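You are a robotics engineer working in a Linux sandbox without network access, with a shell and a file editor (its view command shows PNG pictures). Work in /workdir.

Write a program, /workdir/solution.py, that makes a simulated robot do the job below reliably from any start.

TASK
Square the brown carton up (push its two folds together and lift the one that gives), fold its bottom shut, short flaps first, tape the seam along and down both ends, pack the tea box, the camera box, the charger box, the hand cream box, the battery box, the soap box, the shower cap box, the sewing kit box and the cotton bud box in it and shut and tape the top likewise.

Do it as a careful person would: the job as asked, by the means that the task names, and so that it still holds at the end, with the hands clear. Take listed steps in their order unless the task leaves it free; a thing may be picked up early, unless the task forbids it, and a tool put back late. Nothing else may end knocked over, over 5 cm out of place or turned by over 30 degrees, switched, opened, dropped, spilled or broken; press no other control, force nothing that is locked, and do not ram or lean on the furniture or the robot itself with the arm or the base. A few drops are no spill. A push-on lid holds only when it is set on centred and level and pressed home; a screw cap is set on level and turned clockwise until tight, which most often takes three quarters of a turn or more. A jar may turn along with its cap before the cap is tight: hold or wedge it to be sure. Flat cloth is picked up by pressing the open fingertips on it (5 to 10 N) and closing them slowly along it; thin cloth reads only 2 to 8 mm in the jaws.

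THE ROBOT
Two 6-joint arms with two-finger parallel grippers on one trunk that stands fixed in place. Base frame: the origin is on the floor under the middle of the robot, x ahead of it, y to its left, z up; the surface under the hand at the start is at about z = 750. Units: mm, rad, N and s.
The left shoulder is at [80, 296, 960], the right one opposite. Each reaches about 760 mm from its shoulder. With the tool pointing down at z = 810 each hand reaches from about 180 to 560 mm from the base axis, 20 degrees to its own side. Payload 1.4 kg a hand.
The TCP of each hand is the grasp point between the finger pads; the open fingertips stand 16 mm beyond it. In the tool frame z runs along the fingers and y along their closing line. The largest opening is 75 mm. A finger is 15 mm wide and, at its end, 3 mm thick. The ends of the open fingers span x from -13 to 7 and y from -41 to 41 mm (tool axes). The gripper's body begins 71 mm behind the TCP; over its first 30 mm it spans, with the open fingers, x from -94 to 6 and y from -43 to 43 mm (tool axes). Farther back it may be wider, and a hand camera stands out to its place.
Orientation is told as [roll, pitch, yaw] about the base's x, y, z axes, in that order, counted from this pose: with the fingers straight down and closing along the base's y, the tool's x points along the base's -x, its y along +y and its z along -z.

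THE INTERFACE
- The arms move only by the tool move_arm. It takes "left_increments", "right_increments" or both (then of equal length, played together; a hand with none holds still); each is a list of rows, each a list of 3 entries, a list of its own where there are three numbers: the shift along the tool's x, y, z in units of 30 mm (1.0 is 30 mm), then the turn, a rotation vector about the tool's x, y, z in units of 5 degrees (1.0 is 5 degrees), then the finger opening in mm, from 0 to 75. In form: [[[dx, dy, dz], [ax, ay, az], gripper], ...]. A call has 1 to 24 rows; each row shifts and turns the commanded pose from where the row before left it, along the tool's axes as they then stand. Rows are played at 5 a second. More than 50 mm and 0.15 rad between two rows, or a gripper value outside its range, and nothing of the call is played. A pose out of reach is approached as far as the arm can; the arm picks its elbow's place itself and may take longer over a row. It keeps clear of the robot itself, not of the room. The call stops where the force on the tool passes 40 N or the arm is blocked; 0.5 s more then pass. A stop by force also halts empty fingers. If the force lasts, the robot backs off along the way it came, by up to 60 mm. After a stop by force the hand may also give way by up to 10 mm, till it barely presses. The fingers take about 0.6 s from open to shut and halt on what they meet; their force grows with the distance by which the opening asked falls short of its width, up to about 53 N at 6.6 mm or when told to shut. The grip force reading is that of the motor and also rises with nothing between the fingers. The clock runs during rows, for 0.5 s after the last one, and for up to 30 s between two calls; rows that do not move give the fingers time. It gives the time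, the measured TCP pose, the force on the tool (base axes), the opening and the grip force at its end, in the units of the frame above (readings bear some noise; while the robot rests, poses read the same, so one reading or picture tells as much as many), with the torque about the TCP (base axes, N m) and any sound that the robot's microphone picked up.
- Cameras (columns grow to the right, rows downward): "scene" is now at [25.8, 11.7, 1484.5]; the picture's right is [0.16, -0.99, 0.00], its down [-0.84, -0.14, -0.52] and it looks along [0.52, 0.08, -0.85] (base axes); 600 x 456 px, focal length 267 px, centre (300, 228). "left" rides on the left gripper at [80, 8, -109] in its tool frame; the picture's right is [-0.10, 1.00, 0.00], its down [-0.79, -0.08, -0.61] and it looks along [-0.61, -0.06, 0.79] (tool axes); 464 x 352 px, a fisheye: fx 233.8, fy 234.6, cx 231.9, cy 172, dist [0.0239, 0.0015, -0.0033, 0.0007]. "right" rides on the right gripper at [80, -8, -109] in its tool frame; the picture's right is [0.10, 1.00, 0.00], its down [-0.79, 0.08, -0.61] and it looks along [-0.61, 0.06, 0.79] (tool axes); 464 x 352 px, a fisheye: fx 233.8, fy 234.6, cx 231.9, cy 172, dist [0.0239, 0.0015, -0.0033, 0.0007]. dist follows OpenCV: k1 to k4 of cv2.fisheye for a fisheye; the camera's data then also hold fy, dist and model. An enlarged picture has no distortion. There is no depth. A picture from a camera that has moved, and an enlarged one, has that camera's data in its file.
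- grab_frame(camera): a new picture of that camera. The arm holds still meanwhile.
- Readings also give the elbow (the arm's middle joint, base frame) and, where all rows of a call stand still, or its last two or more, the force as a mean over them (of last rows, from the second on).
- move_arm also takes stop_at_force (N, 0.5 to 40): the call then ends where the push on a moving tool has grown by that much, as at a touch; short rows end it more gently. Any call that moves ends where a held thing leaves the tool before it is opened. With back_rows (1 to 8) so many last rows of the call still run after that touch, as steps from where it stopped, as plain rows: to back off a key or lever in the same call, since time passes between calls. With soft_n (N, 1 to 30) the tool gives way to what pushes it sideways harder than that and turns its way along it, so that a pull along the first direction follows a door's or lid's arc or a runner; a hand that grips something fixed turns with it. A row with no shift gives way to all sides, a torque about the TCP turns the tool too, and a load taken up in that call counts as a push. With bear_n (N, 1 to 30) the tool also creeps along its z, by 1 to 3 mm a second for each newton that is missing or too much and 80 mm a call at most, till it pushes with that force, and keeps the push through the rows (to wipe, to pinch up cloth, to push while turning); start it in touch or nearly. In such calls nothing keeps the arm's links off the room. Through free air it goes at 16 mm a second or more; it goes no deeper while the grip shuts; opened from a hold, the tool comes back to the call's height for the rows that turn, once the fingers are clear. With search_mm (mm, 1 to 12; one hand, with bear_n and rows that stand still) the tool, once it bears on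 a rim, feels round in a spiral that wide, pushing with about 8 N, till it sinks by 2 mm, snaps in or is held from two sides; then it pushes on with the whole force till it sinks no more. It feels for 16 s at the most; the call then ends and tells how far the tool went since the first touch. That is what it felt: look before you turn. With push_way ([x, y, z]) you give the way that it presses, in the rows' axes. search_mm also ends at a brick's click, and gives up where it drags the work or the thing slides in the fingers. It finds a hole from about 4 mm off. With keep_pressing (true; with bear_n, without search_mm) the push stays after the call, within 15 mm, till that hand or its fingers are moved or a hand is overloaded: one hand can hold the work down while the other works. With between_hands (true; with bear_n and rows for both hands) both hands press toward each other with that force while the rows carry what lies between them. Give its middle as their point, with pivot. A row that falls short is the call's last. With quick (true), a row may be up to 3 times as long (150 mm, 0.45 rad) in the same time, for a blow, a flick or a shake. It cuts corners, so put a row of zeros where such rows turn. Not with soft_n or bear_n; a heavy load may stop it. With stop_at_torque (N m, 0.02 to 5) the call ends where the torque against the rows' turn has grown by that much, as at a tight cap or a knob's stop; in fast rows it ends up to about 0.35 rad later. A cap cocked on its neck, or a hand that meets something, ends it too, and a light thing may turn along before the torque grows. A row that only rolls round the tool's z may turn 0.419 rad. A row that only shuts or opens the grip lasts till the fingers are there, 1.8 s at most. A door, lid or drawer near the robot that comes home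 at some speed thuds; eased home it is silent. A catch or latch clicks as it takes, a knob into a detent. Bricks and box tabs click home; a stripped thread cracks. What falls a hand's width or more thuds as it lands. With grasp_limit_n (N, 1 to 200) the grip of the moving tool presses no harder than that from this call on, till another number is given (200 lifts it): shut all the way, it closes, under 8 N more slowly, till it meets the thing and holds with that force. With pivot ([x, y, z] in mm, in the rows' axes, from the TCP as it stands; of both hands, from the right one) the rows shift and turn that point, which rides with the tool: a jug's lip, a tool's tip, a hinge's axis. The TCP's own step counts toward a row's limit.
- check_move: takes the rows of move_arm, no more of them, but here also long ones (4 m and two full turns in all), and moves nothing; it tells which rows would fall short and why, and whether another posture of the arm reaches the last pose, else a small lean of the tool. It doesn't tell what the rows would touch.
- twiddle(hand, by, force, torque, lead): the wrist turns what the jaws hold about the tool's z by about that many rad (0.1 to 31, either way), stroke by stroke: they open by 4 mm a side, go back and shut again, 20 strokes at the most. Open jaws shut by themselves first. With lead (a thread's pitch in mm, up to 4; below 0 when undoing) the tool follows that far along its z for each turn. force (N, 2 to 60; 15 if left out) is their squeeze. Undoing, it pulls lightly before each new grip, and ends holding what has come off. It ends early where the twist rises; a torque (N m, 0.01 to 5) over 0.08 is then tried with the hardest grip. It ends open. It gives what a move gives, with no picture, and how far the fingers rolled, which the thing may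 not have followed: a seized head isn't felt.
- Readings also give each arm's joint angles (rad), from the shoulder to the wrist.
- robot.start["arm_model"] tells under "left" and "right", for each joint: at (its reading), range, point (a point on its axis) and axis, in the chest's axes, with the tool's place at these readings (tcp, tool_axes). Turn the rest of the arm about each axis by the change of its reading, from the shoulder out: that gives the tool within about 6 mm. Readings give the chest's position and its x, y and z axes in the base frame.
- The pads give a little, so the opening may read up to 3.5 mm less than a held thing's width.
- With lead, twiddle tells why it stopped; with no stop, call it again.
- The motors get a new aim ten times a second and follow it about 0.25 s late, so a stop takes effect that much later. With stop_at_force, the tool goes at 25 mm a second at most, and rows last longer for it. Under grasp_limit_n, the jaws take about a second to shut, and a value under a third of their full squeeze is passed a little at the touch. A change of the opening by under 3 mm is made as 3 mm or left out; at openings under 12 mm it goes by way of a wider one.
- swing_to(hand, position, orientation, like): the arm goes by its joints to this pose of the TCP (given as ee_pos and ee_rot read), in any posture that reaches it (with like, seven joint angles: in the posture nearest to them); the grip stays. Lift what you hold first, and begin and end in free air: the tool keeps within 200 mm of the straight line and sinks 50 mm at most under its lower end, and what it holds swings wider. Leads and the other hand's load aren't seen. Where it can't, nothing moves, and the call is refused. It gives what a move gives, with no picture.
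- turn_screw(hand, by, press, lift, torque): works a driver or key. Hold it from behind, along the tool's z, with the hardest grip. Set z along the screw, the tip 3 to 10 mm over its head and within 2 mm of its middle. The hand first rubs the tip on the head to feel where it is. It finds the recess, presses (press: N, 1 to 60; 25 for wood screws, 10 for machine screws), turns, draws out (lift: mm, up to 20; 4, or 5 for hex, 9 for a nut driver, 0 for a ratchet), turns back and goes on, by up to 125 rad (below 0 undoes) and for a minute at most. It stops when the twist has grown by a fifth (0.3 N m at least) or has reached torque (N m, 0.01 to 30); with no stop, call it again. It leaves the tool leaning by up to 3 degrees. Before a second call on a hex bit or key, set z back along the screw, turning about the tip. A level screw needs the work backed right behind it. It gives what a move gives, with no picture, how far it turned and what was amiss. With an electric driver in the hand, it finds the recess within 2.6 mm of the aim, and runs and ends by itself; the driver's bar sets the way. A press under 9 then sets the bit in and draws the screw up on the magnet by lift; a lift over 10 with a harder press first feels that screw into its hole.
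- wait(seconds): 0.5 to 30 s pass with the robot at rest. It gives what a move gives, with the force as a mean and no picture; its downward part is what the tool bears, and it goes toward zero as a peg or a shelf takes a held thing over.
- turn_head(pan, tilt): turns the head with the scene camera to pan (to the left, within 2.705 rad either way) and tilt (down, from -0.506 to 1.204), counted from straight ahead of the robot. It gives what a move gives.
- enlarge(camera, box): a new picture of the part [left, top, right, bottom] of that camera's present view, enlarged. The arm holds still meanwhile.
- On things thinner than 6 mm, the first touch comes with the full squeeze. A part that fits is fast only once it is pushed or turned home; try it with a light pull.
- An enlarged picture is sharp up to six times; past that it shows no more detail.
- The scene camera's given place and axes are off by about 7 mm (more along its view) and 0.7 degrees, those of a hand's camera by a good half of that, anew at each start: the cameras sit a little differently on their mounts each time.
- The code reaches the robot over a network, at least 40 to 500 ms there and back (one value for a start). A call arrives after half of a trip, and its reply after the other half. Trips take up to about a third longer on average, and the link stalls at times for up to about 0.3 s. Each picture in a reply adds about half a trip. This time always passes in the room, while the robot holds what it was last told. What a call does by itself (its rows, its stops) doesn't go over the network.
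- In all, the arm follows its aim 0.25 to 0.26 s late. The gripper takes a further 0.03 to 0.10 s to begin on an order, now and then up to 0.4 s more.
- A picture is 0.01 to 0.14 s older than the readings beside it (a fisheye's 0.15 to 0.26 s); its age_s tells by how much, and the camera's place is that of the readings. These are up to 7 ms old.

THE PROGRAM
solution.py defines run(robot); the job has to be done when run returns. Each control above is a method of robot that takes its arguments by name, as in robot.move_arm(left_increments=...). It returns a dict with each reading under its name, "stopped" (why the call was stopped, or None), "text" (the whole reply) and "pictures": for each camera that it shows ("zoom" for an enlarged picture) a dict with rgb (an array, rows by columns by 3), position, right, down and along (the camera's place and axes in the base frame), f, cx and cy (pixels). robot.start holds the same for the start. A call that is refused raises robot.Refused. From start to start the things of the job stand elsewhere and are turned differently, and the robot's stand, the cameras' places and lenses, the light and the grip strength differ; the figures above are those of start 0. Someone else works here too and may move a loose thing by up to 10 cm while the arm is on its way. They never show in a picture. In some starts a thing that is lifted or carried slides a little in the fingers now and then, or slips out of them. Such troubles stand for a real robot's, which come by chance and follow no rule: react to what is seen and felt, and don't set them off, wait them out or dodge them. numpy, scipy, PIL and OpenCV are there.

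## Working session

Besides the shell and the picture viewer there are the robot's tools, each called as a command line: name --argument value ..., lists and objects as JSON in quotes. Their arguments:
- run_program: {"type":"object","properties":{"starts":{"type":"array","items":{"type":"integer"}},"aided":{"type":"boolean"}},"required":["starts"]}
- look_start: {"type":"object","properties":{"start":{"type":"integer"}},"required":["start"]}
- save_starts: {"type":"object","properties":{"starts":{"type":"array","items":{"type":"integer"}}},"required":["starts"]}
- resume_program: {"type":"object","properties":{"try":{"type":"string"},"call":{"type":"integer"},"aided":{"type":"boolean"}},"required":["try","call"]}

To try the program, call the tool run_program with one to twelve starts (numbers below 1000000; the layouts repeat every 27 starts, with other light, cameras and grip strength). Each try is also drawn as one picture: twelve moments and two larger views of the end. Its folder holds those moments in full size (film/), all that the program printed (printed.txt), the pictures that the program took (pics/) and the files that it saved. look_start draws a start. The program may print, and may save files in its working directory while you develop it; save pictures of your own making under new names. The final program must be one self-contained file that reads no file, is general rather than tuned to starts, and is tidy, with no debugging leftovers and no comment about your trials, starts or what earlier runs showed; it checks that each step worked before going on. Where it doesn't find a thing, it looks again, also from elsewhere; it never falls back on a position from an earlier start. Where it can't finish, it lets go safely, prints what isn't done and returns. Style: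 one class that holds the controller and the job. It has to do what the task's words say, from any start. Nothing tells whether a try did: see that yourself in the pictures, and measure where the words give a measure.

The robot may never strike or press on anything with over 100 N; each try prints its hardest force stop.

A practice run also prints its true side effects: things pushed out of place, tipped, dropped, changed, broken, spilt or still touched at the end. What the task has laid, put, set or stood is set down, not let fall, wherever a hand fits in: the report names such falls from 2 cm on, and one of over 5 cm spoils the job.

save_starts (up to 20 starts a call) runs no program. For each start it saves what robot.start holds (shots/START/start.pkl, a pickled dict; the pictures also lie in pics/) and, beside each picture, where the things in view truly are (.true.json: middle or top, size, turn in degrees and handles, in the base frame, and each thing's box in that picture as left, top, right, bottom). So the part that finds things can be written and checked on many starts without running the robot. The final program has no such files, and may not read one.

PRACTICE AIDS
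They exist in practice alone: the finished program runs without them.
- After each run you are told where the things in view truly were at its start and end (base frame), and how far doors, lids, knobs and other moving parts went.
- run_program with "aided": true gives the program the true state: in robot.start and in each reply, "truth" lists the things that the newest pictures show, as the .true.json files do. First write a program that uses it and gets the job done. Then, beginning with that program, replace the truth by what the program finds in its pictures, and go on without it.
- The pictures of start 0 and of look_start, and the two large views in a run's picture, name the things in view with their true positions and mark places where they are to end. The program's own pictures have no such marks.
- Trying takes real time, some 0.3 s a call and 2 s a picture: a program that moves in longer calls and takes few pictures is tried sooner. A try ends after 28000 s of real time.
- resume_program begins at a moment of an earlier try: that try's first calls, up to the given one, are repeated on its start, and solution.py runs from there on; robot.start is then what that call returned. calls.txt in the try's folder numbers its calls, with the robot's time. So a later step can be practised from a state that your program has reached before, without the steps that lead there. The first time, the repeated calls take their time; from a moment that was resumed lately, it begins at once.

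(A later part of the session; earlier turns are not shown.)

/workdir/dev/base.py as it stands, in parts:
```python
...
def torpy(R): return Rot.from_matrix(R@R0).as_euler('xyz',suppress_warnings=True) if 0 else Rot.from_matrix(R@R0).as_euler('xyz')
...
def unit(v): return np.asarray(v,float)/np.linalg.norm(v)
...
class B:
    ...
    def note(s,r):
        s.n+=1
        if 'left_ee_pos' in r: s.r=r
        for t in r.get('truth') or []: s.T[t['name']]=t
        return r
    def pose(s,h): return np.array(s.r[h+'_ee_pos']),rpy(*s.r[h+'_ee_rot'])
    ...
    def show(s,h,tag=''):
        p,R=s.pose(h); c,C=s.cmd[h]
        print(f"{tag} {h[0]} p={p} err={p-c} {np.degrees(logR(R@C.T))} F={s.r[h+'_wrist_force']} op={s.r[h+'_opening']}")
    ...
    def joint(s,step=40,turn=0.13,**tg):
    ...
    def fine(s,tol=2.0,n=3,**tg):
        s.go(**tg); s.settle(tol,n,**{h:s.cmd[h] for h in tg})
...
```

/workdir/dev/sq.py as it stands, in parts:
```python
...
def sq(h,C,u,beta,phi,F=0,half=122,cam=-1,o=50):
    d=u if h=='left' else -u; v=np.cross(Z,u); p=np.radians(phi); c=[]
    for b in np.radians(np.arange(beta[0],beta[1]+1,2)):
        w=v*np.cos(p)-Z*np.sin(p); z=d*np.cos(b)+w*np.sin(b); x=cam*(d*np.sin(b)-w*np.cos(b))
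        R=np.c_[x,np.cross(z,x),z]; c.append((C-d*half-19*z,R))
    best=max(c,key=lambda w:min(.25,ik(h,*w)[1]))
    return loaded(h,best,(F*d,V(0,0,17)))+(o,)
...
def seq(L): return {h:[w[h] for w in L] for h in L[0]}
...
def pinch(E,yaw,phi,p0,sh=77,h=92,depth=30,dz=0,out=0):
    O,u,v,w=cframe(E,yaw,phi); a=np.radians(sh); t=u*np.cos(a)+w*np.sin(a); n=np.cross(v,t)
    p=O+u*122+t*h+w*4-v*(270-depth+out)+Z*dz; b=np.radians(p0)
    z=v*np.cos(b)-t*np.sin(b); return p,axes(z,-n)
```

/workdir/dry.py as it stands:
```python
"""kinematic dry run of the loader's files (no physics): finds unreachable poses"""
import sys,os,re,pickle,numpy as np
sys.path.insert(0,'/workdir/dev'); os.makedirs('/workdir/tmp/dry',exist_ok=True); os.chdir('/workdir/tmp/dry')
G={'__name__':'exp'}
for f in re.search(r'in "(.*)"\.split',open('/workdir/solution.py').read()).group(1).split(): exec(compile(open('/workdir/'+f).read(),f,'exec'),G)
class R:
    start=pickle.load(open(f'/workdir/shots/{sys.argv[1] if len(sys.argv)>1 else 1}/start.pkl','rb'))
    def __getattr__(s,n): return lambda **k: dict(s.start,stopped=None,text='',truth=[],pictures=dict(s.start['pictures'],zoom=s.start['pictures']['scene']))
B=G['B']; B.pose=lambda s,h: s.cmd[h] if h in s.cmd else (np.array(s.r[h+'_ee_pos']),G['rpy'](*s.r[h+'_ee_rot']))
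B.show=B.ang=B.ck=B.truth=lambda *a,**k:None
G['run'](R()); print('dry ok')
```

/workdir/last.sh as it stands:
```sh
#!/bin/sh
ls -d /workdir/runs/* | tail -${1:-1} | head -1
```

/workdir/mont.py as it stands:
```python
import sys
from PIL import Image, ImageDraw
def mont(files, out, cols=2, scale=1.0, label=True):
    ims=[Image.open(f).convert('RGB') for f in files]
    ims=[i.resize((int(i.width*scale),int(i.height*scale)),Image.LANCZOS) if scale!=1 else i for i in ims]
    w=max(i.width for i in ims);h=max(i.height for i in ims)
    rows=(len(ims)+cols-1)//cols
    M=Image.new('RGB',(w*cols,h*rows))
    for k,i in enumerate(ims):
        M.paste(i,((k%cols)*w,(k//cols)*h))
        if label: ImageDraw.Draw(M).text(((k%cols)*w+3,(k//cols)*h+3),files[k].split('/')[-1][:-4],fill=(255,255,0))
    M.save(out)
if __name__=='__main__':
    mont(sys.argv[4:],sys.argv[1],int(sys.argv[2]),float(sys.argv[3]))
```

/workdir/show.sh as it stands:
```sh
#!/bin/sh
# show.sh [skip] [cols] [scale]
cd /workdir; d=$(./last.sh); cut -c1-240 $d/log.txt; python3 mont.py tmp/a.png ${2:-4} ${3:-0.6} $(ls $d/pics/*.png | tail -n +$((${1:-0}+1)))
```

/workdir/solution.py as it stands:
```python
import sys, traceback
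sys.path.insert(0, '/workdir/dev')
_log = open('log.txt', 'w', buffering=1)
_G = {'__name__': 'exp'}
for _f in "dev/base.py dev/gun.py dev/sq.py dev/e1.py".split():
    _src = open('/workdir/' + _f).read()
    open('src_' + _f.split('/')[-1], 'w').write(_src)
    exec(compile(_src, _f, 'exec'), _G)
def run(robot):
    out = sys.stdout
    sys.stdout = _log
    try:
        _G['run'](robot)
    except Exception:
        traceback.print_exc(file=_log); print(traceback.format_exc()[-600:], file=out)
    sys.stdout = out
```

resume_program --try "runs/030_start1" --call 7 --aided true

```text
start 1: the program ran to its end; ended at 32 s after 20 calls; force stops 0; side effects: none; picture: runs/031_start1/film.png
truly, at the start (base frame, mm): brown carton middle [470.0, -60.0, 752.0], turned -90.0 degrees; tea box middle [409.0, 318.0, 773.0], turned -147.0 degrees; brown carton inside top [425.0, -60.0, 838.0], turned -90.0 degrees; camera box middle [517.0, 304.0, 772.0], turned 94.0 degrees; charger box middle [616.0, 211.0, 767.0], turned -134.0 degrees; hand cream box middle [540.0, 130.0, 768.0], turned -87.0 degrees; battery box middle [711.0, -104.0, 764.0], turned -3.0 degrees; soap box middle [449.0, 214.0, 762.0], turned 11.0 degrees; shower cap box middle [713.0, 95.0, 762.0], turned -14.0 degrees; sewing kit box middle [340.0, 221.0, 760.0], turned 140.0 degrees; cotton bud box middle [660.0, -239.0, 761.0], turned 65.0 degrees; blue tape gun middle [488.0, -461.0, 779.0], turned 2.0 degrees; brown carton back bottom flap middle [376.0, -230.0, 762.0], turned to 0.0 degrees (shut 90.0, open 0.0); brown carton left bottom flap middle [380.0, -25.0, 759.0], turned to 0.0 degrees (shut 90.0, open 0.0); brown carton left wall middle [470.0, -25.0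, 759.0], turned to 2.0 degrees (shut 90.0, open 0.0); brown carton front bottom flap middle [376.0, -60.0, 752.0], turned to 0.0 degrees (shut 90.0, open 0.0)
truly, at the end (base frame, mm): brown carton middle [470.0, -58.0, 752.0], turned -90.0 degrees; tea box middle [409.0, 318.0, 773.0], turned -147.0 degrees; brown carton inside top [425.0, -58.0, 838.0], turned -90.0 degrees; camera box middle [517.0, 304.0, 772.0], turned 94.0 degrees; charger box middle [616.0, 211.0, 767.0], turned -134.0 degrees; hand cream box middle [540.0, 130.0, 768.0], turned -87.0 degrees; battery box middle [711.0, -104.0, 764.0], turned -3.0 degrees; soap box middle [449.0, 214.0, 762.0], turned 11.0 degrees; shower cap box middle [713.0, 95.0, 762.0], turned -14.0 degrees; sewing kit box middle [340.0, 221.0, 760.0], turned 140.0 degrees; cotton bud box middle [660.0, -239.0, 761.0], turned 65.0 degrees; blue tape gun middle [439.0, -557.0, 779.0], turned 37.0 degrees; brown carton left wall middle [470.0, -23.0, 759.0], turned to 2.0 degrees (shut 90.0, open 0.0); brown carton left bottom flap middle [380.0, -23.0, 759.0], turned to 0.0 degrees (shut 90.0, open 0.0); brown carton left top flap middle [560.0, -23.0, 759.0], turned to 0.0 degrees (shut 90.0, open 0.0); brown carton front bottom flap middle [376.0, -58.0, 752.0], turned to 0.0 degrees (shut 90.0, open 0.0)
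truly, parts that move: brown carton back bottom flap turns from 90 (shut) to 0 (open) degrees: 0 at the start, 0 to 0 on the way, 0 at the end; brown carton left bottom flap turns from 90 (shut) to 0 (open) degrees: 0 at the start, 0 to 0 on the way, 0 at the end; brown carton left wall turns from 90 (shut) to 0 (open) degrees: 2 at the start, 2 to 2 on the way, 2 at the end; brown carton front bottom flap turns from 90 (shut) to 0 (open) degrees: 0 at the start, 0 to 0 on the way, 0 at the end; brown carton left top flap turns from 90 (shut) to 0 (open) degrees: 0 at the start, 0 to 0 on the way, 0 at the end; brown carton back wall turns from 90 (shut) to 0 (open) degrees: 178 at the start, 178 to 178 on the way, 178 at the end; brown carton front top flap turns from 90 (shut) to 0 (open) degrees: 0 at the start, 0 to 0 on the way, 0 at the end
```

```bash
cd /workdir; cut -c1-100 runs/030_start1/calls.txt | sed -n '30,44p'; ./show.sh 0 4 0.5
```

```text
30 45.2 s move_arm
31 45.2 s enlarge
32 53.8 s wait
33 53.9 s enlarge
34 54.0 s grab_frame
35 55.6 s move_arm
36 57.4 s move_arm
37 58.4 s move_arm
38 59.3 s move_arm
39 59.3 s grab_frame
40 62.7 s move_arm
41 65.1 s move_arm
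42 65.2 s enlarge
43 67.0 s move_arm
44 67.1 s enlarge
 r p=[ 465.1 -364.4  782.4] err=[ 104.1 -126.7  -61.2] [27.5 27.  13.3] F=[3.4, -1.8, -0.9] op=0.0
0.1
 r p=[ 490.7 -402.9  859.8] err=[ 145.7 -164.9  -63.1] [28.  25.4 13. ] F=[-4.1, 1.8, 0.0] op=0.0
    {'Bbf': 0.0, 'Bw': 178.0, 'fbf': 0.0, 'lbf': 0.0, 'ltf': 0.0, 'lw': 2.0, 'rbf': 1.5, 'rtf': -0.0, 'rw': 75.7} [[470.0, -58.0, 752.0], -90.0, 0]
0.0
 r p=[ 492.1 -408.   867.7] err=[ 172.1 -170.  -112.5] [30.   9.2 -0.7] F=[1.3, -1.1, 0.5] op=0.0
    {'fbf': 0.0, 'lbf': 0.0, 'ltf': 0.0, 'lw': 2.0} [[470.0, -58.0, 752.0], -90.0, 0]
0.1
 r p=[ 490.2 -408.1  867.3] err=[ 190.2 -170.1 -137.8] [34.  -4.  -9.8] F=[-3.7, 2.0, -0.3] op=0.0
    {'fbf': 0.0, 'lbf': 0.0, 'ltf': 0.0, 'lw': 2.0} [[470.0, -58.0, 752.0], -90.0, 0]
0.1
 r p=[ 486.9 -407.3  864.1] err=[ 201.9 -169.3 -148.3] [ 35.7  -8.7 -10.8] F=[6.8, -3.7, 0.8] op=0.0
    {'fbf': 0.0, 'lbf': 0.0, 'ltf': 0.0, 'lw': 2.0} [[470.0, -58.0, 752.0], -90.0, 0]
0.1
--ck 51  t 24.1
 r p=[ 499.5 -407.   867.8] err=[ 169.5 -185.2 -140.4] [35.6 -6.8 -8.8] F=[7.6, -3.6, 1.5] op=0.0
    {'fbf': 0.0, 'ftf': 0.0, 'lbf': 0.0, 'ltf': 0.0, 'lw': 2.0} [[470.0, -58.0, 752.0], -90.0, 0]
 r p=[ 504.5 -403.1  870.2] err=[ 134.5 -195.7 -132.6] [36.2 -5.2 -8.1] F=[-6.2, 2.9, -0.4] op=0.0
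    {'fbf': 0.0, 'ftf': 0.0, 'lbf': 0.0, 'ltf': 0.0, 'lw': 2.0} [[470.0, -58.0, 752.0], -90.0, 0]
 r p=[ 533.4 -398.3  866.8] err=[ 123.4 -205.3 -125.2] [35.4 -4.9 -7.2] F=[-7.0, 3.2, -0.4] op=0.0
    {'fbf': 0.0, 'ftf': 0.0, 'lbf': 0.0, 'ltf': 0.0, 'lw': 2.0} [[470.0, -58.0, 752.0], -90.0, 0]
--ck 57  t 27.9
    {'fbf': 0.0, 'ftf': 0.0, 'lbf': 0.0, 'ltf': 0.0, 'lw': 2.0} [[470.0, -58.0, 752.0], -90.0, 0]
--ck 60  t 32.1
```

resume_program --try "runs/030_start1" --call 40 --aided true

```text
start 1: the program ran to its end; ended at 83 s after 20 calls; force stops 0; side effects: none; picture: runs/032_start1/film.png
truly, at the start (base frame, mm): brown carton middle [470.0, -60.0, 752.0], turned -90.0 degrees; tea box middle [409.0, 318.0, 773.0], turned -147.0 degrees; brown carton inside top [425.0, -60.0, 838.0], turned -90.0 degrees; camera box middle [517.0, 304.0, 772.0], turned 94.0 degrees; charger box middle [616.0, 211.0, 767.0], turned -134.0 degrees; hand cream box middle [540.0, 130.0, 768.0], turned -87.0 degrees; battery box middle [711.0, -104.0, 764.0], turned -3.0 degrees; soap box middle [449.0, 214.0, 762.0], turned 11.0 degrees; shower cap box middle [713.0, 95.0, 762.0], turned -14.0 degrees; sewing kit box middle [340.0, 221.0, 760.0], turned 140.0 degrees; cotton bud box middle [660.0, -239.0, 761.0], turned 65.0 degrees; blue tape gun middle [488.0, -461.0, 779.0], turned 2.0 degrees; brown carton back bottom flap middle [376.0, -230.0, 762.0], turned to 0.0 degrees (shut 90.0, open 0.0); brown carton left bottom flap middle [380.0, -25.0, 759.0], turned to 0.0 degrees (shut 90.0, open 0.0); brown carton left wall middle [470.0, -25.0, 759.0], turned to 2.0 degrees (shut 90.0, open 0.0); brown carton front bottom flap middle [376.0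, -60.0, 752.0], turned to 0.0 degrees (shut 90.0, open 0.0)
truly, at the end (base frame, mm): brown carton middle [385.0, -85.0, 886.0], turned -85.0 degrees; tea box middle [409.0, 318.0, 773.0], turned -147.0 degrees; brown carton inside top [471.0, -78.0, 931.0], turned -85.0 degrees; camera box middle [517.0, 304.0, 772.0], turned 94.0 degrees; charger box middle [616.0, 211.0, 767.0], turned -134.0 degrees; hand cream box middle [540.0, 130.0, 768.0], turned -87.0 degrees; battery box middle [711.0, -104.0, 764.0], turned -3.0 degrees; soap box middle [449.0, 214.0, 762.0], turned 11.0 degrees; shower cap box middle [713.0, 95.0, 762.0], turned -14.0 degrees; sewing kit box middle [340.0, 221.0, 760.0], turned 140.0 degrees; cotton bud box middle [660.0, -239.0, 761.0], turned 65.0 degrees; brown carton left wall middle [461.0, 37.0, 886.0], turned to 85.3 degrees (shut 90.0, open 0.0); brown carton left bottom flap middle [461.0, 37.0, 976.0], turned to 0.0 degrees (shut 90.0, open 0.0); brown carton left top flap middle [461.0, 37.0, 797.0], turned to -0.0 degrees (shut 90.0, open 0.0); brown carton right bottom flap middle [482.0, -205.0, 976.0], turned to 1.3 degrees (shut 90.0, open 0.0); brown carton right wall middle [482.0, -206.0, 886.0], turned to 85.3 degrees (shut 90.0, open 0.0)
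truly, parts that move: brown carton back bottom flap turns from 90 (shut) to 0 (open) degrees: 0 at the start, 0 to 1.6 on the way, 1.1 at the end; brown carton left bottom flap turns from 90 (shut) to 0 (open) degrees: 0 at the start, 0 to 0 on the way, 0 at the end; brown carton left wall turns from 90 (shut) to 0 (open) degrees: 2 at the start, 2 to 85.3 on the way, 85.3 at the end; brown carton front bottom flap turns from 90 (shut) to 0 (open) degrees: 0 at the start, -1.4 to 0.2 on the way, -1.4 at the end; brown carton right wall turns from 90 (shut) to 0 (open) degrees: 76.7 at the start, 75.5 to 88.2 on the way, 85.3 at the end; brown carton right bottom flap turns from 90 (shut) to 0 (open) degrees: -0 at the start, -0 to 5.6 on the way, 1.3 at the end; brown carton back wall turns from 90 (shut) to 0 (open) degrees: 103.3 at the start, 91.8 to 104.5 on the way, 91.9 at the end; brown carton right top flap turns from 90 (shut) to 0 (open) degrees: -0 at the start, -0 to -0 on the way, -0 at the end
```

```bash
cd /workdir; ./show.sh 2 4 0.5
```

```text
 r p=[ 360.7 -235.1  847.4] err=[-0.3  2.6  3.8] [0.1 0.2 0.4] F=[1.5, -0.8, 2.0] op=3.1
24.6
 r p=[ 350.4 -236.5  930.4] err=[5.4 1.5 7.5] [ 0.8 -2.3 -0.5] F=[-2.0, 0.9, -2.1] op=2.8
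    {'Bbf': 1.2, 'Bw': 100.9, 'fbf': 0.2, 'lbf': 0.0, 'lw': 75.5, 'rbf': 1.0, 'rtf': -0.0, 'rw': 79.1} [[445.0, -93.0, 792.0], -86.0, 20]
23.5
 r p=[ 329.  -236.4  987. ] err=[9.  1.6 6.8] [ 0.5 -3.1 -0.4] F=[-2.7, 0.1, -1.4] op=2.8
    {'Bbf': 1.2, 'Bw': 96.7, 'fbf': 0.2, 'rbf': 0.1, 'rw': 83.3} [[370.0, -97.0, 825.0], -81.0, 35]
23.4
 r p=[ 313.4 -233.8 1011.5] err=[13.4  4.2  6.4] [ 1.7 -4.4 -0.8] F=[-2.3, -1.2, -1.2] op=3.1
    {'Bbf': 1.2, 'Bw': 95.1, 'fbf': 0.2, 'rbf': 0.1, 'rw': 84.9} [[319.0, -101.0, 842.0], -78.0, 46]
24.5
 r p=[ 305.3 -232.2 1018.8] err=[20.3  5.8  6.4] [ 2.7 -6.4  0.1] F=[-2.6, -0.7, -0.1] op=2.8
    {'Bbf': 1.3, 'Bw': 93.9, 'fbf': 0.2, 'rbf': 0.1, 'rw': 86.1} [[302.0, -104.0, 848.0], -78.0, 49]
24.6
--ck 51  t 73.7
 r p=[ 321.7 -224.4 1023.9] err=[-8.3 -2.6 15.7] [ 0.6 -0.1  0.7] F=[-2.2, -1.3, 3.5] op=2.8
    {'Bbf': 1.5, 'Bw': 92.1, 'fbf': 0.2, 'rbf': 0.4, 'rw': 87.9} [[307.0, -103.0, 852.0], -78.0, 53]
 r p=[ 348.1 -214.5 1029.6] err=[-21.9  -7.1  26.8] [0.2 1.3 0.5] F=[-8.0, -3.4, 9.4] op=2.8
    {'Bbf': 1.6, 'Bw': 91.8, 'fbf': 0.2, 'rbf': 3.0, 'rw': 88.2} [[317.0, -101.0, 860.0], -78.0, 58]
 r p=[ 378.5 -204.  1033. ] err=[-31.5 -11.   41. ] [-0.5  1.8  0.4] F=[-7.1, -2.8, 15.1] op=2.8
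    {'Bbf': 1.6, 'Bw': 91.9, 'fbf': 0.2, 'rbf': 5.6, 'rw': 88.1} [[330.0, -99.0, 868.0], -78.0, 65]
--ck 57  t 78.7
    {'Bbf': 1.1, 'fbf': -1.4, 'lbf': 0.0, 'ltf': -0.0, 'lw': 85.3, 'rbf': 1.3, 'rw': 85.3} [[385.0, -85.0, 886.0], -85.0, 90]
--ck 60  t 83.0
```

```bash
cd /workdir
cat >> dev/sq.py <<'E'
def sframe(s):
    """standing carton: centre at hinge height of the short flaps on top, u (right), v (away)"""
    t=s.T['brown carton']; y=np.radians(t['yaw']); u=V(np.cos(y),np.sin(y),0); v=np.cross(Z,u)
    if v[0]<0: u,v=-u,-v
    c=V(*t['centre'])+v*86+Z*46.6
    return c,u,v,lambda a,b,h: c+a*u+b*v+h*Z
def aim(h,p,z0,x0,fw=None,m=.1):
    """fingertip at p, tool along z0 tilted away from the arm's base as little as reach allows"""
    r=unit((p-V(60,300 if h=='left' else -300,0))*V(1,1,0)) if fw is None else fw
    for k in np.arange(0,3,.03):
        z=unit(unit(z0)+k*r); x=unit(x0-z*(z@x0)); w=tip(p,np.c_[x,np.cross(z,x),z])
        if ik(h,*w)[1]>m: return w
    raise RuntimeError(f'no aim {h} {p}')
E
cat > dev/e1.py <<'E'
def run(robot):
    s=B(robot,(32,60)); s.note(s.r); s.n-=1
    if 'brown carton' not in s.T: s.pic()
    c,u,v,P=sframe(s); print(c,u)
    def S(h,a,z,lean=35,b=20):
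        sg=-1 if h=='left' else 1; e=np.radians(lean)
        return aim(h,P(sg*(120-a),b,z),-sg*u*np.sin(e)-Z*np.cos(e),v,v)+(0,)
    two=lambda *a: {h:S(h,*a) for h in('left','right')}
    s.joint(**two(-70,70,50)); s.fine(**two(-20,60,50))
    for h in('left','right'): print(np.degrees(torpy(s.cmd[h][1])))
    for a,z,l in ((10,60,50),(40,45,50),(60,15,45),(60,0,40)):
        s.go(step=10,**two(a,z,l)); s.show('left'); s.show('right'); s.zo(c,130); s.ang()
    s.ck()
    s.go(step=10,**seq([two(50,40,45),two(0,75,50),two(-50,80,50)])); s.zo(c,130); s.ang(); s.ck()
E
python3 dry.py 2>&1 | tail -3
```

```text
  File "dev/sq.py", line 46, in aim
    raise RuntimeError(f'no aim {h} {p}')
RuntimeError: no aim left [ 474.   113.5 1002.6]
```

```bash
cd /workdir; cat >> dev/sq.py <<'E'
_g=np.radians(np.arange(-72,73,6.)); GRID=np.stack(np.meshgrid(_g,_g,_g),-1).reshape(-1,3); GRID=GRID[np.linalg.norm(GRID,axis=1)<1.3]; GROT=Rot.from_rotvec(GRID).as_matrix()
def reach(h,W,w=(1,1,1),m=.1,pt=V(0,0,17)):
    """W: [(point, R)]; least turn (in tool axes, weights w) of all R so that all are in reach"""
    M=np.min([ik(h,p-(R@GROT)@pt,R@GROT)[1] for p,R in W],0)
    k=np.argmin(np.linalg.norm(GRID*w,axis=1)+20*np.maximum(m-M,0)); print('reach',h,np.degrees(GRID[k]),round(M[k],2))
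    return [(p-R@GROT[k]@pt,R@GROT[k]) for p,R in W]
def zx(z,x): z=unit(z); x=unit(x-z*(z@x)); return np.c_[x,np.cross(z,x),z]
E
cat > dev/e1.py <<'E'
def run(robot):
    s=B(robot,(32,60)); H=('left','right')
    s.T['brown carton']=dict(centre=[385,-85,886],yaw=-85,tilt=90)
    c,u,v,P=sframe(s); print(c,u)
    path=((-70,70,45),(-20,60,45),(10,60,45),(40,45,45),(60,15,40),(60,0,40),(50,40,45),(0,75,45),(-50,80,45)); W={}
    for h,sg in zip(H,(-1,1)):
        W[h]=[w+(0,) for w in reach(h,[(P(sg*(120-a),10,z),zx(-sg*u*np.sin(np.radians(l))-Z*np.cos(np.radians(l)),v-sg*u)) for a,z,l in path],(1,1,.4))]
        print(W[h][4][1].T.round(2).tolist())
    two=lambda i: {h:W[h][i] for h in H}
    s.joint(**two(0)); s.fine(**two(1))
    for i in range(2,6):
        s.go(step=10,**two(i)); s.show('left'); s.show('right'); s.zo(c,130); s.ang()
    s.ck()
    s.go(step=10,**{h:W[h][6:] for h in H}); s.zo(c,130); s.ang(); s.ck()
E
python3 dry.py 2>&1 | tail -6
```

```text
[470.7 -77.5 932.6] [ 0.1 -1.   0. ]
reach left [-6. -6. 60.] 0.13
[[-0.07, -0.79, 0.61], [-0.99, 0.1, 0.02], [-0.08, -0.6, -0.79]]
reach right [-12.   6. -42.] 0.15
[[0.11, 0.75, 0.65], [0.98, -0.2, 0.06], [0.17, 0.63, -0.76]]
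dry ok
```

resume_program --try "runs/032_start1" --call 60 --aided true

```text
start 1: the program ran to its end; ended at 99 s after 13 calls; force stops 0; side effects: none; picture: runs/033_start1/film.png
truly, at the start (base frame, mm): brown carton middle [470.0, -60.0, 752.0], turned -90.0 degrees; tea box middle [409.0, 318.0, 773.0], turned -147.0 degrees; brown carton inside top [425.0, -60.0, 838.0], turned -90.0 degrees; camera box middle [517.0, 304.0, 772.0], turned 94.0 degrees; charger box middle [616.0, 211.0, 767.0], turned -134.0 degrees; hand cream box middle [540.0, 130.0, 768.0], turned -87.0 degrees; battery box middle [711.0, -104.0, 764.0], turned -3.0 degrees; soap box middle [449.0, 214.0, 762.0], turned 11.0 degrees; shower cap box middle [713.0, 95.0, 762.0], turned -14.0 degrees; sewing kit box middle [340.0, 221.0, 760.0], turned 140.0 degrees; cotton bud box middle [660.0, -239.0, 761.0], turned 65.0 degrees; blue tape gun middle [488.0, -461.0, 779.0], turned 2.0 degrees; brown carton back bottom flap middle [376.0, -230.0, 762.0], turned to 0.0 degrees (shut 90.0, open 0.0); brown carton left bottom flap middle [380.0, -25.0, 759.0], turned to 0.0 degrees (shut 90.0, open 0.0); brown carton left wall middle [470.0, -25.0, 759.0], turned to 2.0 degrees (shut 90.0, open 0.0); brown carton front bottom flap middle [376.0, -60.0, 752.0], turned to 0.0 degrees (shut 90.0, open 0.0)
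truly, at the end (base frame, mm): brown carton middle [405.0, -125.0, 886.0], turned -44.0 degrees; tea box middle [409.0, 318.0, 773.0], turned -147.0 degrees; brown carton inside top [465.0, -63.0, 931.0], turned -44.0 degrees; camera box middle [517.0, 304.0, 772.0], turned 94.0 degrees; charger box middle [616.0, 211.0, 767.0], turned -134.0 degrees; hand cream box middle [540.0, 130.0, 768.0], turned -87.0 degrees; battery box middle [711.0, -104.0, 764.0], turned -3.0 degrees; soap box middle [449.0, 214.0, 762.0], turned 11.0 degrees; shower cap box middle [713.0, 95.0, 762.0], turned -14.0 degrees; sewing kit box middle [340.0, 221.0, 760.0], turned 140.0 degrees; cotton bud box middle [660.0, -239.0, 761.0], turned 65.0 degrees; brown carton right bottom flap middle [573.0, -182.0, 976.0], turned to -1.2 degrees (shut 90.0, open 0.0); brown carton left bottom flap middle [400.0, -10.0, 976.0], turned to 0.4 degrees (shut 90.0, open 0.0); brown carton front bottom flap middle [404.0, -126.0, 980.0], turned to -1.1 degrees (shut 90.0, open 0.0); brown carton right wall middle [573.0, -181.0, 886.0], turned to 63.8 degrees (shut 90.0, open 0.0); brown carton left wall middle [400.0, -10.0, 886.0], turned to 63.8 degrees (shut 90.0, open 0.0)
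truly, parts that move: brown carton back bottom flap turns from 90 (shut) to 0 (open) degrees: 0 at the start, -0.7 to 1.6 on the way, -0.7 at the end; brown carton left bottom flap turns from 90 (shut) to 0 (open) degrees: 0 at the start, 0 to 4.8 on the way, 0.4 at the end; brown carton left wall turns from 90 (shut) to 0 (open) degrees: 2 at the start, 2 to 85.3 on the way, 63.8 at the end; brown carton front bottom flap turns from 90 (shut) to 0 (open) degrees: 0 at the start, -1.4 to 0.2 on the way, -1.1 at the end; brown carton right bottom flap turns from 90 (shut) to 0 (open) degrees: 1.5 at the start, -1.2 to 5.6 on the way, -1.2 at the end; brown carton right wall turns from 90 (shut) to 0 (open) degrees: 75.7 at the start, 25.5 to 88.2 on the way, 63.8 at the end; brown carton back wall turns from 90 (shut) to 0 (open) degrees: 104.3 at the start, 91.8 to 104.5 on the way, 91.9 at the end; brown carton left top flap turns from 90 (shut) to 0 (open) degrees: -0 at the start, -0 to -0 on the way, -0 at the end
```

```bash
cd /workdir; ./show.sh 0 3 0.7
```

```text
[470.7 -77.5 932.6] [ 0.1 -1.   0. ]
reach left [-6. -6. 60.] 0.13
[[-0.07, -0.79, 0.61], [-0.99, 0.1, 0.02], [-0.08, -0.6, -0.79]]
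reach right [-12.   6. -42.] 0.15
[[0.11, 0.75, 0.65], [0.98, -0.2, 0.06], [0.17, 0.63, -0.76]]
 l p=[ 470.2   49.9 1002.6] err=[-2.1  5.5 -2.5] [0.6 0.9 0.3] F=[-4.7, 2.5, -3.5] op=0.0
 r p=[ 489.2 -201.4 1002.9] err=[ 1.8 -3.5 -1.7] [ 0.1  0.3 -0.4] F=[5.6, -4.3, 1.0] op=0.0
    {'Bbf': 1.1, 'fbf': -1.4, 'lbf': 4.8, 'lw': 68.0, 'rbf': 4.8, 'rw': 68.0} [[394.0, -75.0, 886.0], -69.0, 90]
 l p=[473.   18.6 989.1] err=[-1.9  4.1 -1. ] [0.6 0.8 0.2] F=[-4.6, 2.9, -1.6] op=0.0
 r p=[ 485.6 -169.6  989.1] err=[ 0.8 -1.6 -0.5] [ 0.   0.9 -0.1] F=[3.4, -3.4, 0.8] op=0.0
    {'Bbf': -0.7, 'fbf': -1.4, 'lbf': 3.5, 'rbf': 2.6, 'rw': 39.7} [[387.0, -69.0, 886.0], -45.0, 90]
 l p=[476.2  -6.5 978.2] err=[-0.5  0.1 17.1] [-2.4 -0.6 -0.1] F=[-4.4, 2.9, 1.3] op=0.0
 r p=[ 484.5 -146.9  964.4] err=[1.6 0.2 3.9] [ 0.7  0.2 -0.1] F=[2.8, -0.8, 3.1] op=0.0
    {'Bbf': -0.7, 'fbf': -1.2, 'lbf': 1.8, 'rbf': 1.4, 'rw': 27.4} [[396.0, -65.0, 886.0], -39.0, 90]
 l p=[478.2  -7.8 969.7] err=[ 1.5 -1.2 23.6] [-2.9 -1.1 -0.1] F=[-1.3, 0.8, 4.1] op=0.0
 r p=[ 487.5 -144.4  962.8] err=[ 4.6  2.7 17.3] [ 2.3 -2.1  0.4] F=[4.6, -2.6, 3.9] op=0.0
    {'Bbf': -0.7, 'fbf': -1.2, 'lbf': 1.5, 'rbf': 1.3, 'rw': 25.5} [[399.0, -62.0, 886.0], -39.0, 90]
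--ck 71  t 94.7
    {'fbf': -1.1, 'lbf': 0.4, 'lw': 63.8, 'rbf': -1.2, 'rw': 63.8} [[405.0, -125.0, 886.0], -44.0, 90]
--ck 73  t 99.0
```

View /workdir/tmp/a.png

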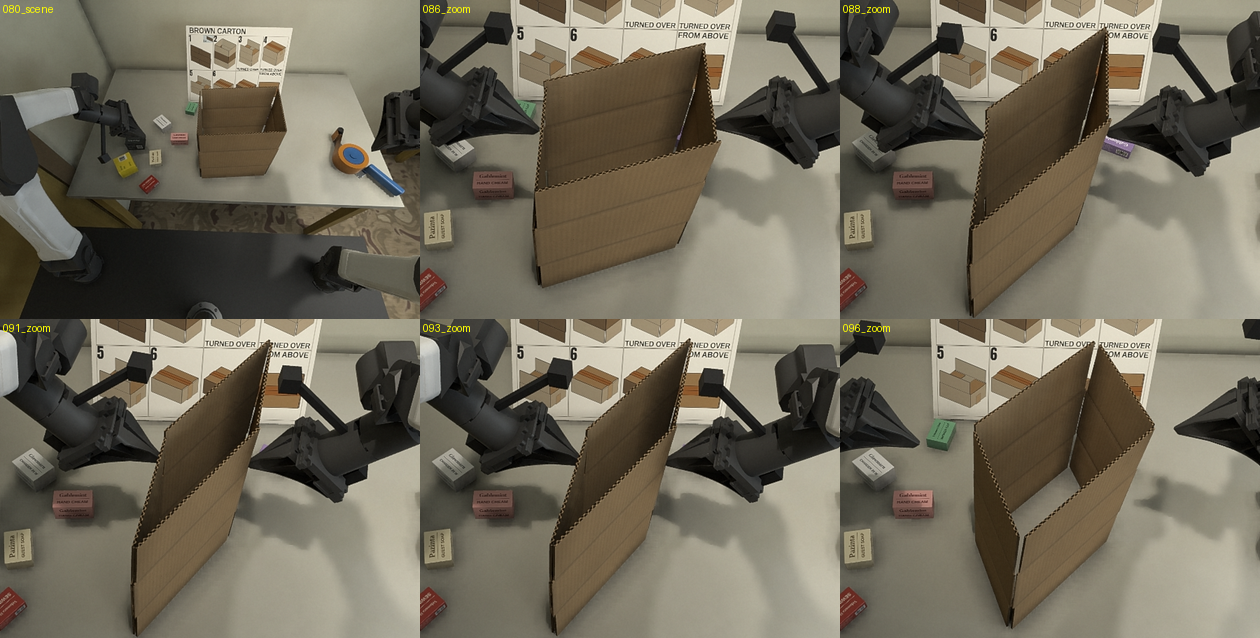

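```bash
cd /workdir
cat > dev/e1.py <<'E'
def run(robot):
    s=B(robot,(32,51)); h='right'
    def at(phi,x,y,pitch,dz=0,yaw=0):
        p,R=pinch((0,0),yaw,phi,pitch-phi,sh=87,depth=25,dz=dz); p[:2]=x,y; return p,R
    def st(): s.show(h); s.zo(V(420,-100,880),150); s.ang()
    s.go(step=10,right=[at(70,330,-215,90,0,12),at(70,380,-205,88,0,8)]); st()
    s.go(step=10,right=[at(70,350,-200,90,14,4),at(70,270,-185,92,12,0)]); st()
    s.go(step=10,right=[at(70,290,-185,92,-2,0),at(80,340,-185,90,-5,0),at(88,400,-185,86,-8,0)]); st(); s.ck()
    s.go(step=10,right=at(90,420,-185,84,-10,0)); st(); s.ck()
    s.go(right=(None,None,30)); s.go(right=[(s.cmd[h][0]+V(0,0,75),deg(0,-22,0)),(V(300,-380,1090),deg(0,-25,0))]); s.pic(); s.ang(); s.ck()
E
python3 dry.py 2>&1 | tail -3
```

```text
    if m.min()<0: k=m.argmin(); raise RuntimeError(f'unreachable {h} row {k}/{n} {v[k][0]} q={np.degrees(q[k])} m={m[k]:.2f}')
                                ^^^^^^^^^^^^^^^^^^^^^^^^^^^^^^^^^^^^^^^^^^^^^^^^^^^^^^^^^^^^^^^^^^^^^^^^^^^^^^^^^^^^^^^^^^^^^^
RuntimeError: unreachable right row 3/13 [ 350. -200. 1027.] q=[16.3 18.  72.9 88.9 89.  15.2] m=-0.01
```

resume_program --try "runs/032_start1" --call 51 --aided true

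```text
start 1: the program ran to its end; ended at 77 s after 2 calls; force stops 0; side effects: post carton right bottom is still touched; post carton back bottom is still touched; picture: runs/034_start1/film.png
truly, at the start (base frame, mm): brown carton middle [470.0, -60.0, 752.0], turned -90.0 degrees; tea box middle [409.0, 318.0, 773.0], turned -147.0 degrees; brown carton inside top [425.0, -60.0, 838.0], turned -90.0 degrees; camera box middle [517.0, 304.0, 772.0], turned 94.0 degrees; charger box middle [616.0, 211.0, 767.0], turned -134.0 degrees; hand cream box middle [540.0, 130.0, 768.0], turned -87.0 degrees; battery box middle [711.0, -104.0, 764.0], turned -3.0 degrees; soap box middle [449.0, 214.0, 762.0], turned 11.0 degrees; shower cap box middle [713.0, 95.0, 762.0], turned -14.0 degrees; sewing kit box middle [340.0, 221.0, 760.0], turned 140.0 degrees; cotton bud box middle [660.0, -239.0, 761.0], turned 65.0 degrees; blue tape gun middle [488.0, -461.0, 779.0], turned 2.0 degrees; brown carton back bottom flap middle [376.0, -230.0, 762.0], turned to 0.0 degrees (shut 90.0, open 0.0); brown carton left bottom flap middle [380.0, -25.0, 759.0], turned to 0.0 degrees (shut 90.0, open 0.0); brown carton left wall middle [470.0, -25.0, 759.0], turned to 2.0 degrees (shut 90.0, open 0.0); brown carton front bottom flap middle [376.0, -60.0, 752.0], turned to 0.0 degrees (shut 90.0, open 0.0)
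truly, at the end (base frame, mm): brown carton middle [360.0, -84.0, 852.0], turned -81.0 degrees; tea box middle [409.0, 318.0, 773.0], turned -147.0 degrees; brown carton inside top [400.0, -77.0, 940.0], turned -81.0 degrees; camera box middle [517.0, 304.0, 772.0], turned 94.0 degrees; charger box middle [616.0, 211.0, 767.0], turned -134.0 degrees; hand cream box middle [540.0, 130.0, 768.0], turned -87.0 degrees; battery box middle [711.0, -104.0, 764.0], turned -3.0 degrees; soap box middle [449.0, 214.0, 762.0], turned 11.0 degrees; shower cap box middle [713.0, 95.0, 762.0], turned -14.0 degrees; sewing kit box middle [340.0, 221.0, 760.0], turned 140.0 degrees; cotton bud box middle [660.0, -239.0, 761.0], turned 65.0 degrees; brown carton right bottom flap middle [393.0, -205.0, 976.0], turned to 1.5 degrees (shut 90.0, open 0.0); brown carton right wall middle [448.0, -197.0, 905.0], turned to 87.2 degrees (shut 90.0, open 0.0); brown carton back bottom flap middle [439.0, -79.0, 1032.0], turned to 1.5 degrees (shut 90.0, open 0.0); brown carton front bottom flap middle [303.0, -93.0, 926.0], turned to 0.2 degrees (shut 90.0, open 0.0); brown carton left wall middle [408.0, 44.0, 905.0], turned to 87.2 degrees (shut 90.0, open 0.0)
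truly, parts that move: brown carton back bottom flap turns from 90 (shut) to 0 (open) degrees: 0 at the start, 0 to 1.5 on the way, 1.5 at the end; brown carton left bottom flap turns from 90 (shut) to 0 (open) degrees: 0 at the start, 0 to 0 on the way, 0 at the end; brown carton left wall turns from 90 (shut) to 0 (open) degrees: 2 at the start, 2 to 87.2 on the way, 87.2 at the end; brown carton front bottom flap turns from 90 (shut) to 0 (open) degrees: 0 at the start, 0 to 0.2 on the way, 0.2 at the end; brown carton right bottom flap turns from 90 (shut) to 0 (open) degrees: 1.5 at the start, 0.1 to 2.2 on the way, 1.5 at the end; brown carton right wall turns from 90 (shut) to 0 (open) degrees: 75.7 at the start, 75.5 to 87.2 on the way, 87.2 at the end; brown carton back wall turns from 90 (shut) to 0 (open) degrees: 104.3 at the start, 93.9 to 104.5 on the way, 93.9 at the end
Traceback (most recent call last):
  File "solution.py", line 13, in run
    _G['run'](robot)
    ~~~~~~~~~^^^^^^^
  File "dev/e1.py", line 7, in run
  File "dev/base.py", line 80, in go
  File "dev/base.py", line 55, in play
RuntimeError: unreachable right row 3/13 [ 350. -200. 1027.] q=[16.3 18.  72.9 88.9 89.  15.2] m=-0.01
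```

```bash
cd /workdir; ./show.sh 1 4 0.5
```

```text
 r p=[ 367.4 -206.5 1023.4] err=[-12.6  -1.5  10.4] [-0.1  1.2  1.2] F=[-2.3, -0.7, 2.3] op=2.8
    {'Bbf': 1.5, 'fbf': 0.2, 'lw': 87.2, 'rbf': 1.5, 'rw': 87.2} [[360.0, -84.0, 852.0], -81.0, 52]
Traceback (most recent call last):
  File "solution.py", line 13, in run
    _G['run'](robot)
    ~~~~~~~~~^^^^^^^
  File "dev/e1.py", line 7, in run
  File "dev/base.py", line 80, in go
  File "dev/base.py", line 55, in play
RuntimeError: unreachable right row 3/13 [ 350. -200. 1027.] q=[16.3 18.  72.9 88.9 89.  15.2] m=-0.01
```

```bash
cd /workdir; cat > dev/e1.py <<'E'
def run(robot):
    s=B(robot,(32,51)); h='right'
    def at(x,y,z,pitch,yaw=0): return V(x,y,z),deg(0,pitch-90,yaw)
    def st(): s.show(h); s.zo(V(420,-100,880),150); s.ang()
    s.go(step=10,right=[at(290,-230,985,92,15),at(390,-205,990,88,12)]); st()
    s.go(step=10,right=[at(360,-205,1040,84,8),at(250,-185,1040,86,3)]); st()
    s.go(step=10,right=[at(260,-185,995,88,3),at(360,-185,995,88,3)]); st(); s.ck()
    s.go(step=10,right=at(430,-185,990,84,3)); st(); s.ck()
    s.go(right=(s.pose(h)[0],)); s.go(right=(None,None,30)); s.go(right=[(s.cmd[h][0]+V(0,0,65),deg(0,-22,0)),(V(300,-380,1090),deg(0,-25,0))]); s.pic(); s.ang(); s.ck()
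E
python3 dry.py 2>&1 | tail -1
```

```text
dry ok
```

resume_program --try "runs/032_start1" --call 51 --aided true

```text
start 1: the program ran to its end; ended at 93 s after 12 calls; force stops 0; side effects: none; picture: runs/035_start1/film.png
truly, at the start (base frame, mm): brown carton middle [470.0, -60.0, 752.0], turned -90.0 degrees; tea box middle [409.0, 318.0, 773.0], turned -147.0 degrees; brown carton inside top [425.0, -60.0, 838.0], turned -90.0 degrees; camera box middle [517.0, 304.0, 772.0], turned 94.0 degrees; charger box middle [616.0, 211.0, 767.0], turned -134.0 degrees; hand cream box middle [540.0, 130.0, 768.0], turned -87.0 degrees; battery box middle [711.0, -104.0, 764.0], turned -3.0 degrees; soap box middle [449.0, 214.0, 762.0], turned 11.0 degrees; shower cap box middle [713.0, 95.0, 762.0], turned -14.0 degrees; sewing kit box middle [340.0, 221.0, 760.0], turned 140.0 degrees; cotton bud box middle [660.0, -239.0, 761.0], turned 65.0 degrees; blue tape gun middle [488.0, -461.0, 779.0], turned 2.0 degrees; brown carton back bottom flap middle [376.0, -230.0, 762.0], turned to 0.0 degrees (shut 90.0, open 0.0); brown carton left bottom flap middle [380.0, -25.0, 759.0], turned to 0.0 degrees (shut 90.0, open 0.0); brown carton left wall middle [470.0, -25.0, 759.0], turned to 2.0 degrees (shut 90.0, open 0.0); brown carton front bottom flap middle [376.0, -60.0, 752.0], turned to 0.0 degrees (shut 90.0, open 0.0)
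truly, at the end (base frame, mm): brown carton middle [321.0, -66.0, 886.0], turned -77.0 degrees; tea box middle [409.0, 318.0, 773.0], turned -147.0 degrees; brown carton inside top [405.0, -47.0, 931.0], turned -77.0 degrees; camera box middle [517.0, 304.0, 772.0], turned 94.0 degrees; charger box middle [616.0, 211.0, 767.0], turned -134.0 degrees; hand cream box middle [540.0, 130.0, 768.0], turned -87.0 degrees; battery box middle [711.0, -104.0, 764.0], turned -3.0 degrees; soap box middle [449.0, 214.0, 762.0], turned 11.0 degrees; shower cap box middle [713.0, 95.0, 762.0], turned -14.0 degrees; sewing kit box middle [340.0, 221.0, 760.0], turned 140.0 degrees; cotton bud box middle [660.0, -239.0, 761.0], turned 65.0 degrees; brown carton left wall middle [381.0, 55.0, 886.0], turned to 78.2 degrees (shut 90.0, open 0.0); brown carton left bottom flap middle [381.0, 55.0, 976.0], turned to 0.0 degrees (shut 90.0, open 0.0); brown carton left top flap middle [381.0, 55.0, 797.0], turned to -0.0 degrees (shut 90.0, open 0.0); brown carton right bottom flap middle [434.0, -182.0, 976.0], turned to 1.5 degrees (shut 90.0, open 0.0); brown carton back wall middle [494.0, -62.0, 886.0], turned to 101.8 degrees (shut 90.0, open 0.0)
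truly, parts that move: brown carton back bottom flap turns from 90 (shut) to 0 (open) degrees: 0 at the start, 0 to 3.7 on the way, 1.5 at the end; brown carton left bottom flap turns from 90 (shut) to 0 (open) degrees: 0 at the start, 0 to 0 on the way, 0 at the end; brown carton left wall turns from 90 (shut) to 0 (open) degrees: 2 at the start, 2 to 78.2 on the way, 78.2 at the end; brown carton front bottom flap turns from 90 (shut) to 0 (open) degrees: 0 at the start, 0 to 0.2 on the way, 0.2 at the end; brown carton right bottom flap turns from 90 (shut) to 0 (open) degrees: 0.1 at the start, -1.2 to 2.5 on the way, 1.5 at the end; brown carton right wall turns from 90 (shut) to 0 (open) degrees: 86.1 at the start, 78.2 to 90.5 on the way, 78.2 at the end; brown carton back wall turns from 90 (shut) to 0 (open) degrees: 93.9 at the start, 89.5 to 101.8 on the way, 101.8 at the end; brown carton left top flap turns from 90 (shut) to 0 (open) degrees: -0 at the start, -0 to -0 on the way, -0 at the end
```

```bash
cd /workdir; ./show.sh 1 4 0.5
```

```text
 r p=[ 374. -208. 1017.] err=[-16.  -3.  27.] [0.1 0.  1.2] F=[-3.9, -1.0, 9.5] op=3.4
    {'Bbf': 3.7, 'Bw': 89.5, 'fbf': 0.2, 'rbf': 2.3, 'rw': 90.5} [[329.0, -98.0, 867.0], -78.0, 64]
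 r p=[ 254.  -183.4 1042.5] err=[4.  1.6 2.5] [ 0.6 -0.1  0.3] F=[2.4, -1.0, 2.6] op=3.4
    {'Bbf': 1.5, 'Bw': 93.7, 'fbf': 0.2, 'rbf': -1.2, 'rw': 86.3} [[235.0, -73.0, 879.0], -87.0, 62]
 r p=[ 356.7 -185.4 1001.4] err=[-3.3 -0.4  6.4] [ 0.  -0.2  0.3] F=[-4.6, -1.7, -2.5] op=3.4
    {'Bbf': 1.5, 'Bw': 90.2, 'fbf': 0.2, 'rbf': 2.5, 'rw': 89.8} [[284.0, -69.0, 886.0], -89.0, 86]
--ck 57  t 85.6
 r p=[ 423.9 -181.6  996.6] err=[-6.1  3.4  6.6] [0.5 0.6 0.3] F=[-7.3, -0.6, -2.9] op=3.4
    {'Bbf': 1.5, 'Bw': 101.8, 'fbf': 0.2, 'rbf': 1.7, 'rw': 78.2} [[320.0, -66.0, 886.0], -77.0, 90]
--ck 59  t 87.9
    {'Bbf': 1.5, 'Bw': 101.8, 'fbf': 0.2, 'lbf': 0.0, 'ltf': -0.0, 'lw': 78.2, 'rbf': 1.5, 'rw': 78.2} [[321.0, -66.0, 886.0], -77.0, 90]
--ck 63  t 92.9
```

```bash
cd /workdir
cat > dev/e1.py <<'E'
def run(robot):
    s=B(robot,(35,63)); H=('left','right')
    s.T['brown carton']=dict(centre=[321,-66,886],yaw=-77,tilt=90)
    c,u,v,P=sframe(s); rad=np.radians
    W=reach('left',[(P(-50,-86,z),zx(-Z+.2*u,u)) for z in (110,66)],(3,1,3),.05)
    s.joint(left=W[0]+(40,)); s.fine(left=W[1]); s.go(left=(None,None,0),opts=dict(grasp_limit_n=200)); s.show('left')
    def S(a,d,z,l): return reach('right',[(P(122-a,d-84,z),zx(-u*np.sin(rad(l))-Z*np.cos(rad(l)),-u))],(1,1,.5),.05)[0]+(0,)
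    s.joint(right=S(-70,20,80,45)); s.fine(right=S(-25,20,62,45)); s.zo(c,130); s.ang(); s.ck()
    for w in ((5,20,62,45),(25,22,57,45),(45,30,42,45),(58,50,15,35),(45,70,0,20),(35,80,-20,5),(33,80,-45,0)):
        s.go(step=10,right=S(*w)); s.show('left'); s.show('right'); s.zo(c,130); s.ang()
    s.ck()
    s.go(step=10,right=[S(35,80,10,10),S(20,80,80,30),S(-60,80,90,45)]); s.zo(c,130); s.ang(); s.ck()
E
python3 dry.py 2>&1 | tail -14
```

```text
reach left [-12.  12.  24.] 0.06
reach right [-12.   0.   0.] 0.05
reach right [-6.  0.  0.] 0.12
reach right [0. 0. 0.] 0.07
reach right [0. 0. 0.] 0.14
reach right [0. 0. 0.] 0.25
reach right [0. 0. 0.] 0.37
reach right [0. 0. 0.] 0.34
reach right [0. 0. 0.] 0.33
reach right [0. 0. 0.] 0.4
reach right [0. 0. 0.] 0.24
reach right [-6.  0.  0.] 0.16
reach right [-12.  -6.   0.] 0.07
dry ok
```

```bash
cd /workdir; python3 - <<'E'
s=open('dev/e1.py').read()
s=s.replace("W=reach('left',[(P(-50,-86,z),zx(-Z+.2*u,u)) for z in (110,66)],(3,1,3),.05)","W=[reach('left',[(P(-55,-86,z),zx(-Z+.1*u,u))],(8,1,8),.04)[0] for z in (105,66)]")
open('dev/e1.py','w').write(s)
E
python3 dry.py 2>&1 | head -2
```

```text
reach left [-6. 30. 24.] 0.05
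reach left [-6. 30. 24.] 0.05
```

```bash
cd /workdir
python3 - <<'E'
s=open('dev/e1.py').read()
s=s.replace("zx(-Z+.1*u,u)","zx(-Z+.1*u,-u)").replace("-Z*np.cos(rad(l)),-u))","-Z*np.cos(rad(l)),u))").replace("(1,1,.5),.05","(1,1,1),.05")
s=s.replace("(45,70,0,20),(35,80,-20,5),(33,80,-45,0)","(50,70,0,15),(45,80,-20,0),(40,80,-55,0)")
open('dev/e1.py','w').write(s)
E
python3 dry.py 2>&1 | tr '\n' ' '
```

```text
reach left [  0. -12.   0.] 0.08 reach left [ 0. -6.  0.] 0.11 reach right [12.  6.  0.] 0.07 reach right [6. 0. 0.] 0.07 reach right [6. 0. 0.] 0.18 reach right [0. 0. 0.] 0.09 reach right [0. 0. 0.] 0.21 reach right [0. 0. 0.] 0.33 reach right [0. 0. 0.] 0.28 reach right [0. 0. 0.] 0.26 reach right [0. 0. 0.] 0.39 reach right [0. 0. 0.] 0.2 reach right [6. 0. 0.] 0.11 reach right [12.  6. -6.] 0.06 dry ok 
```

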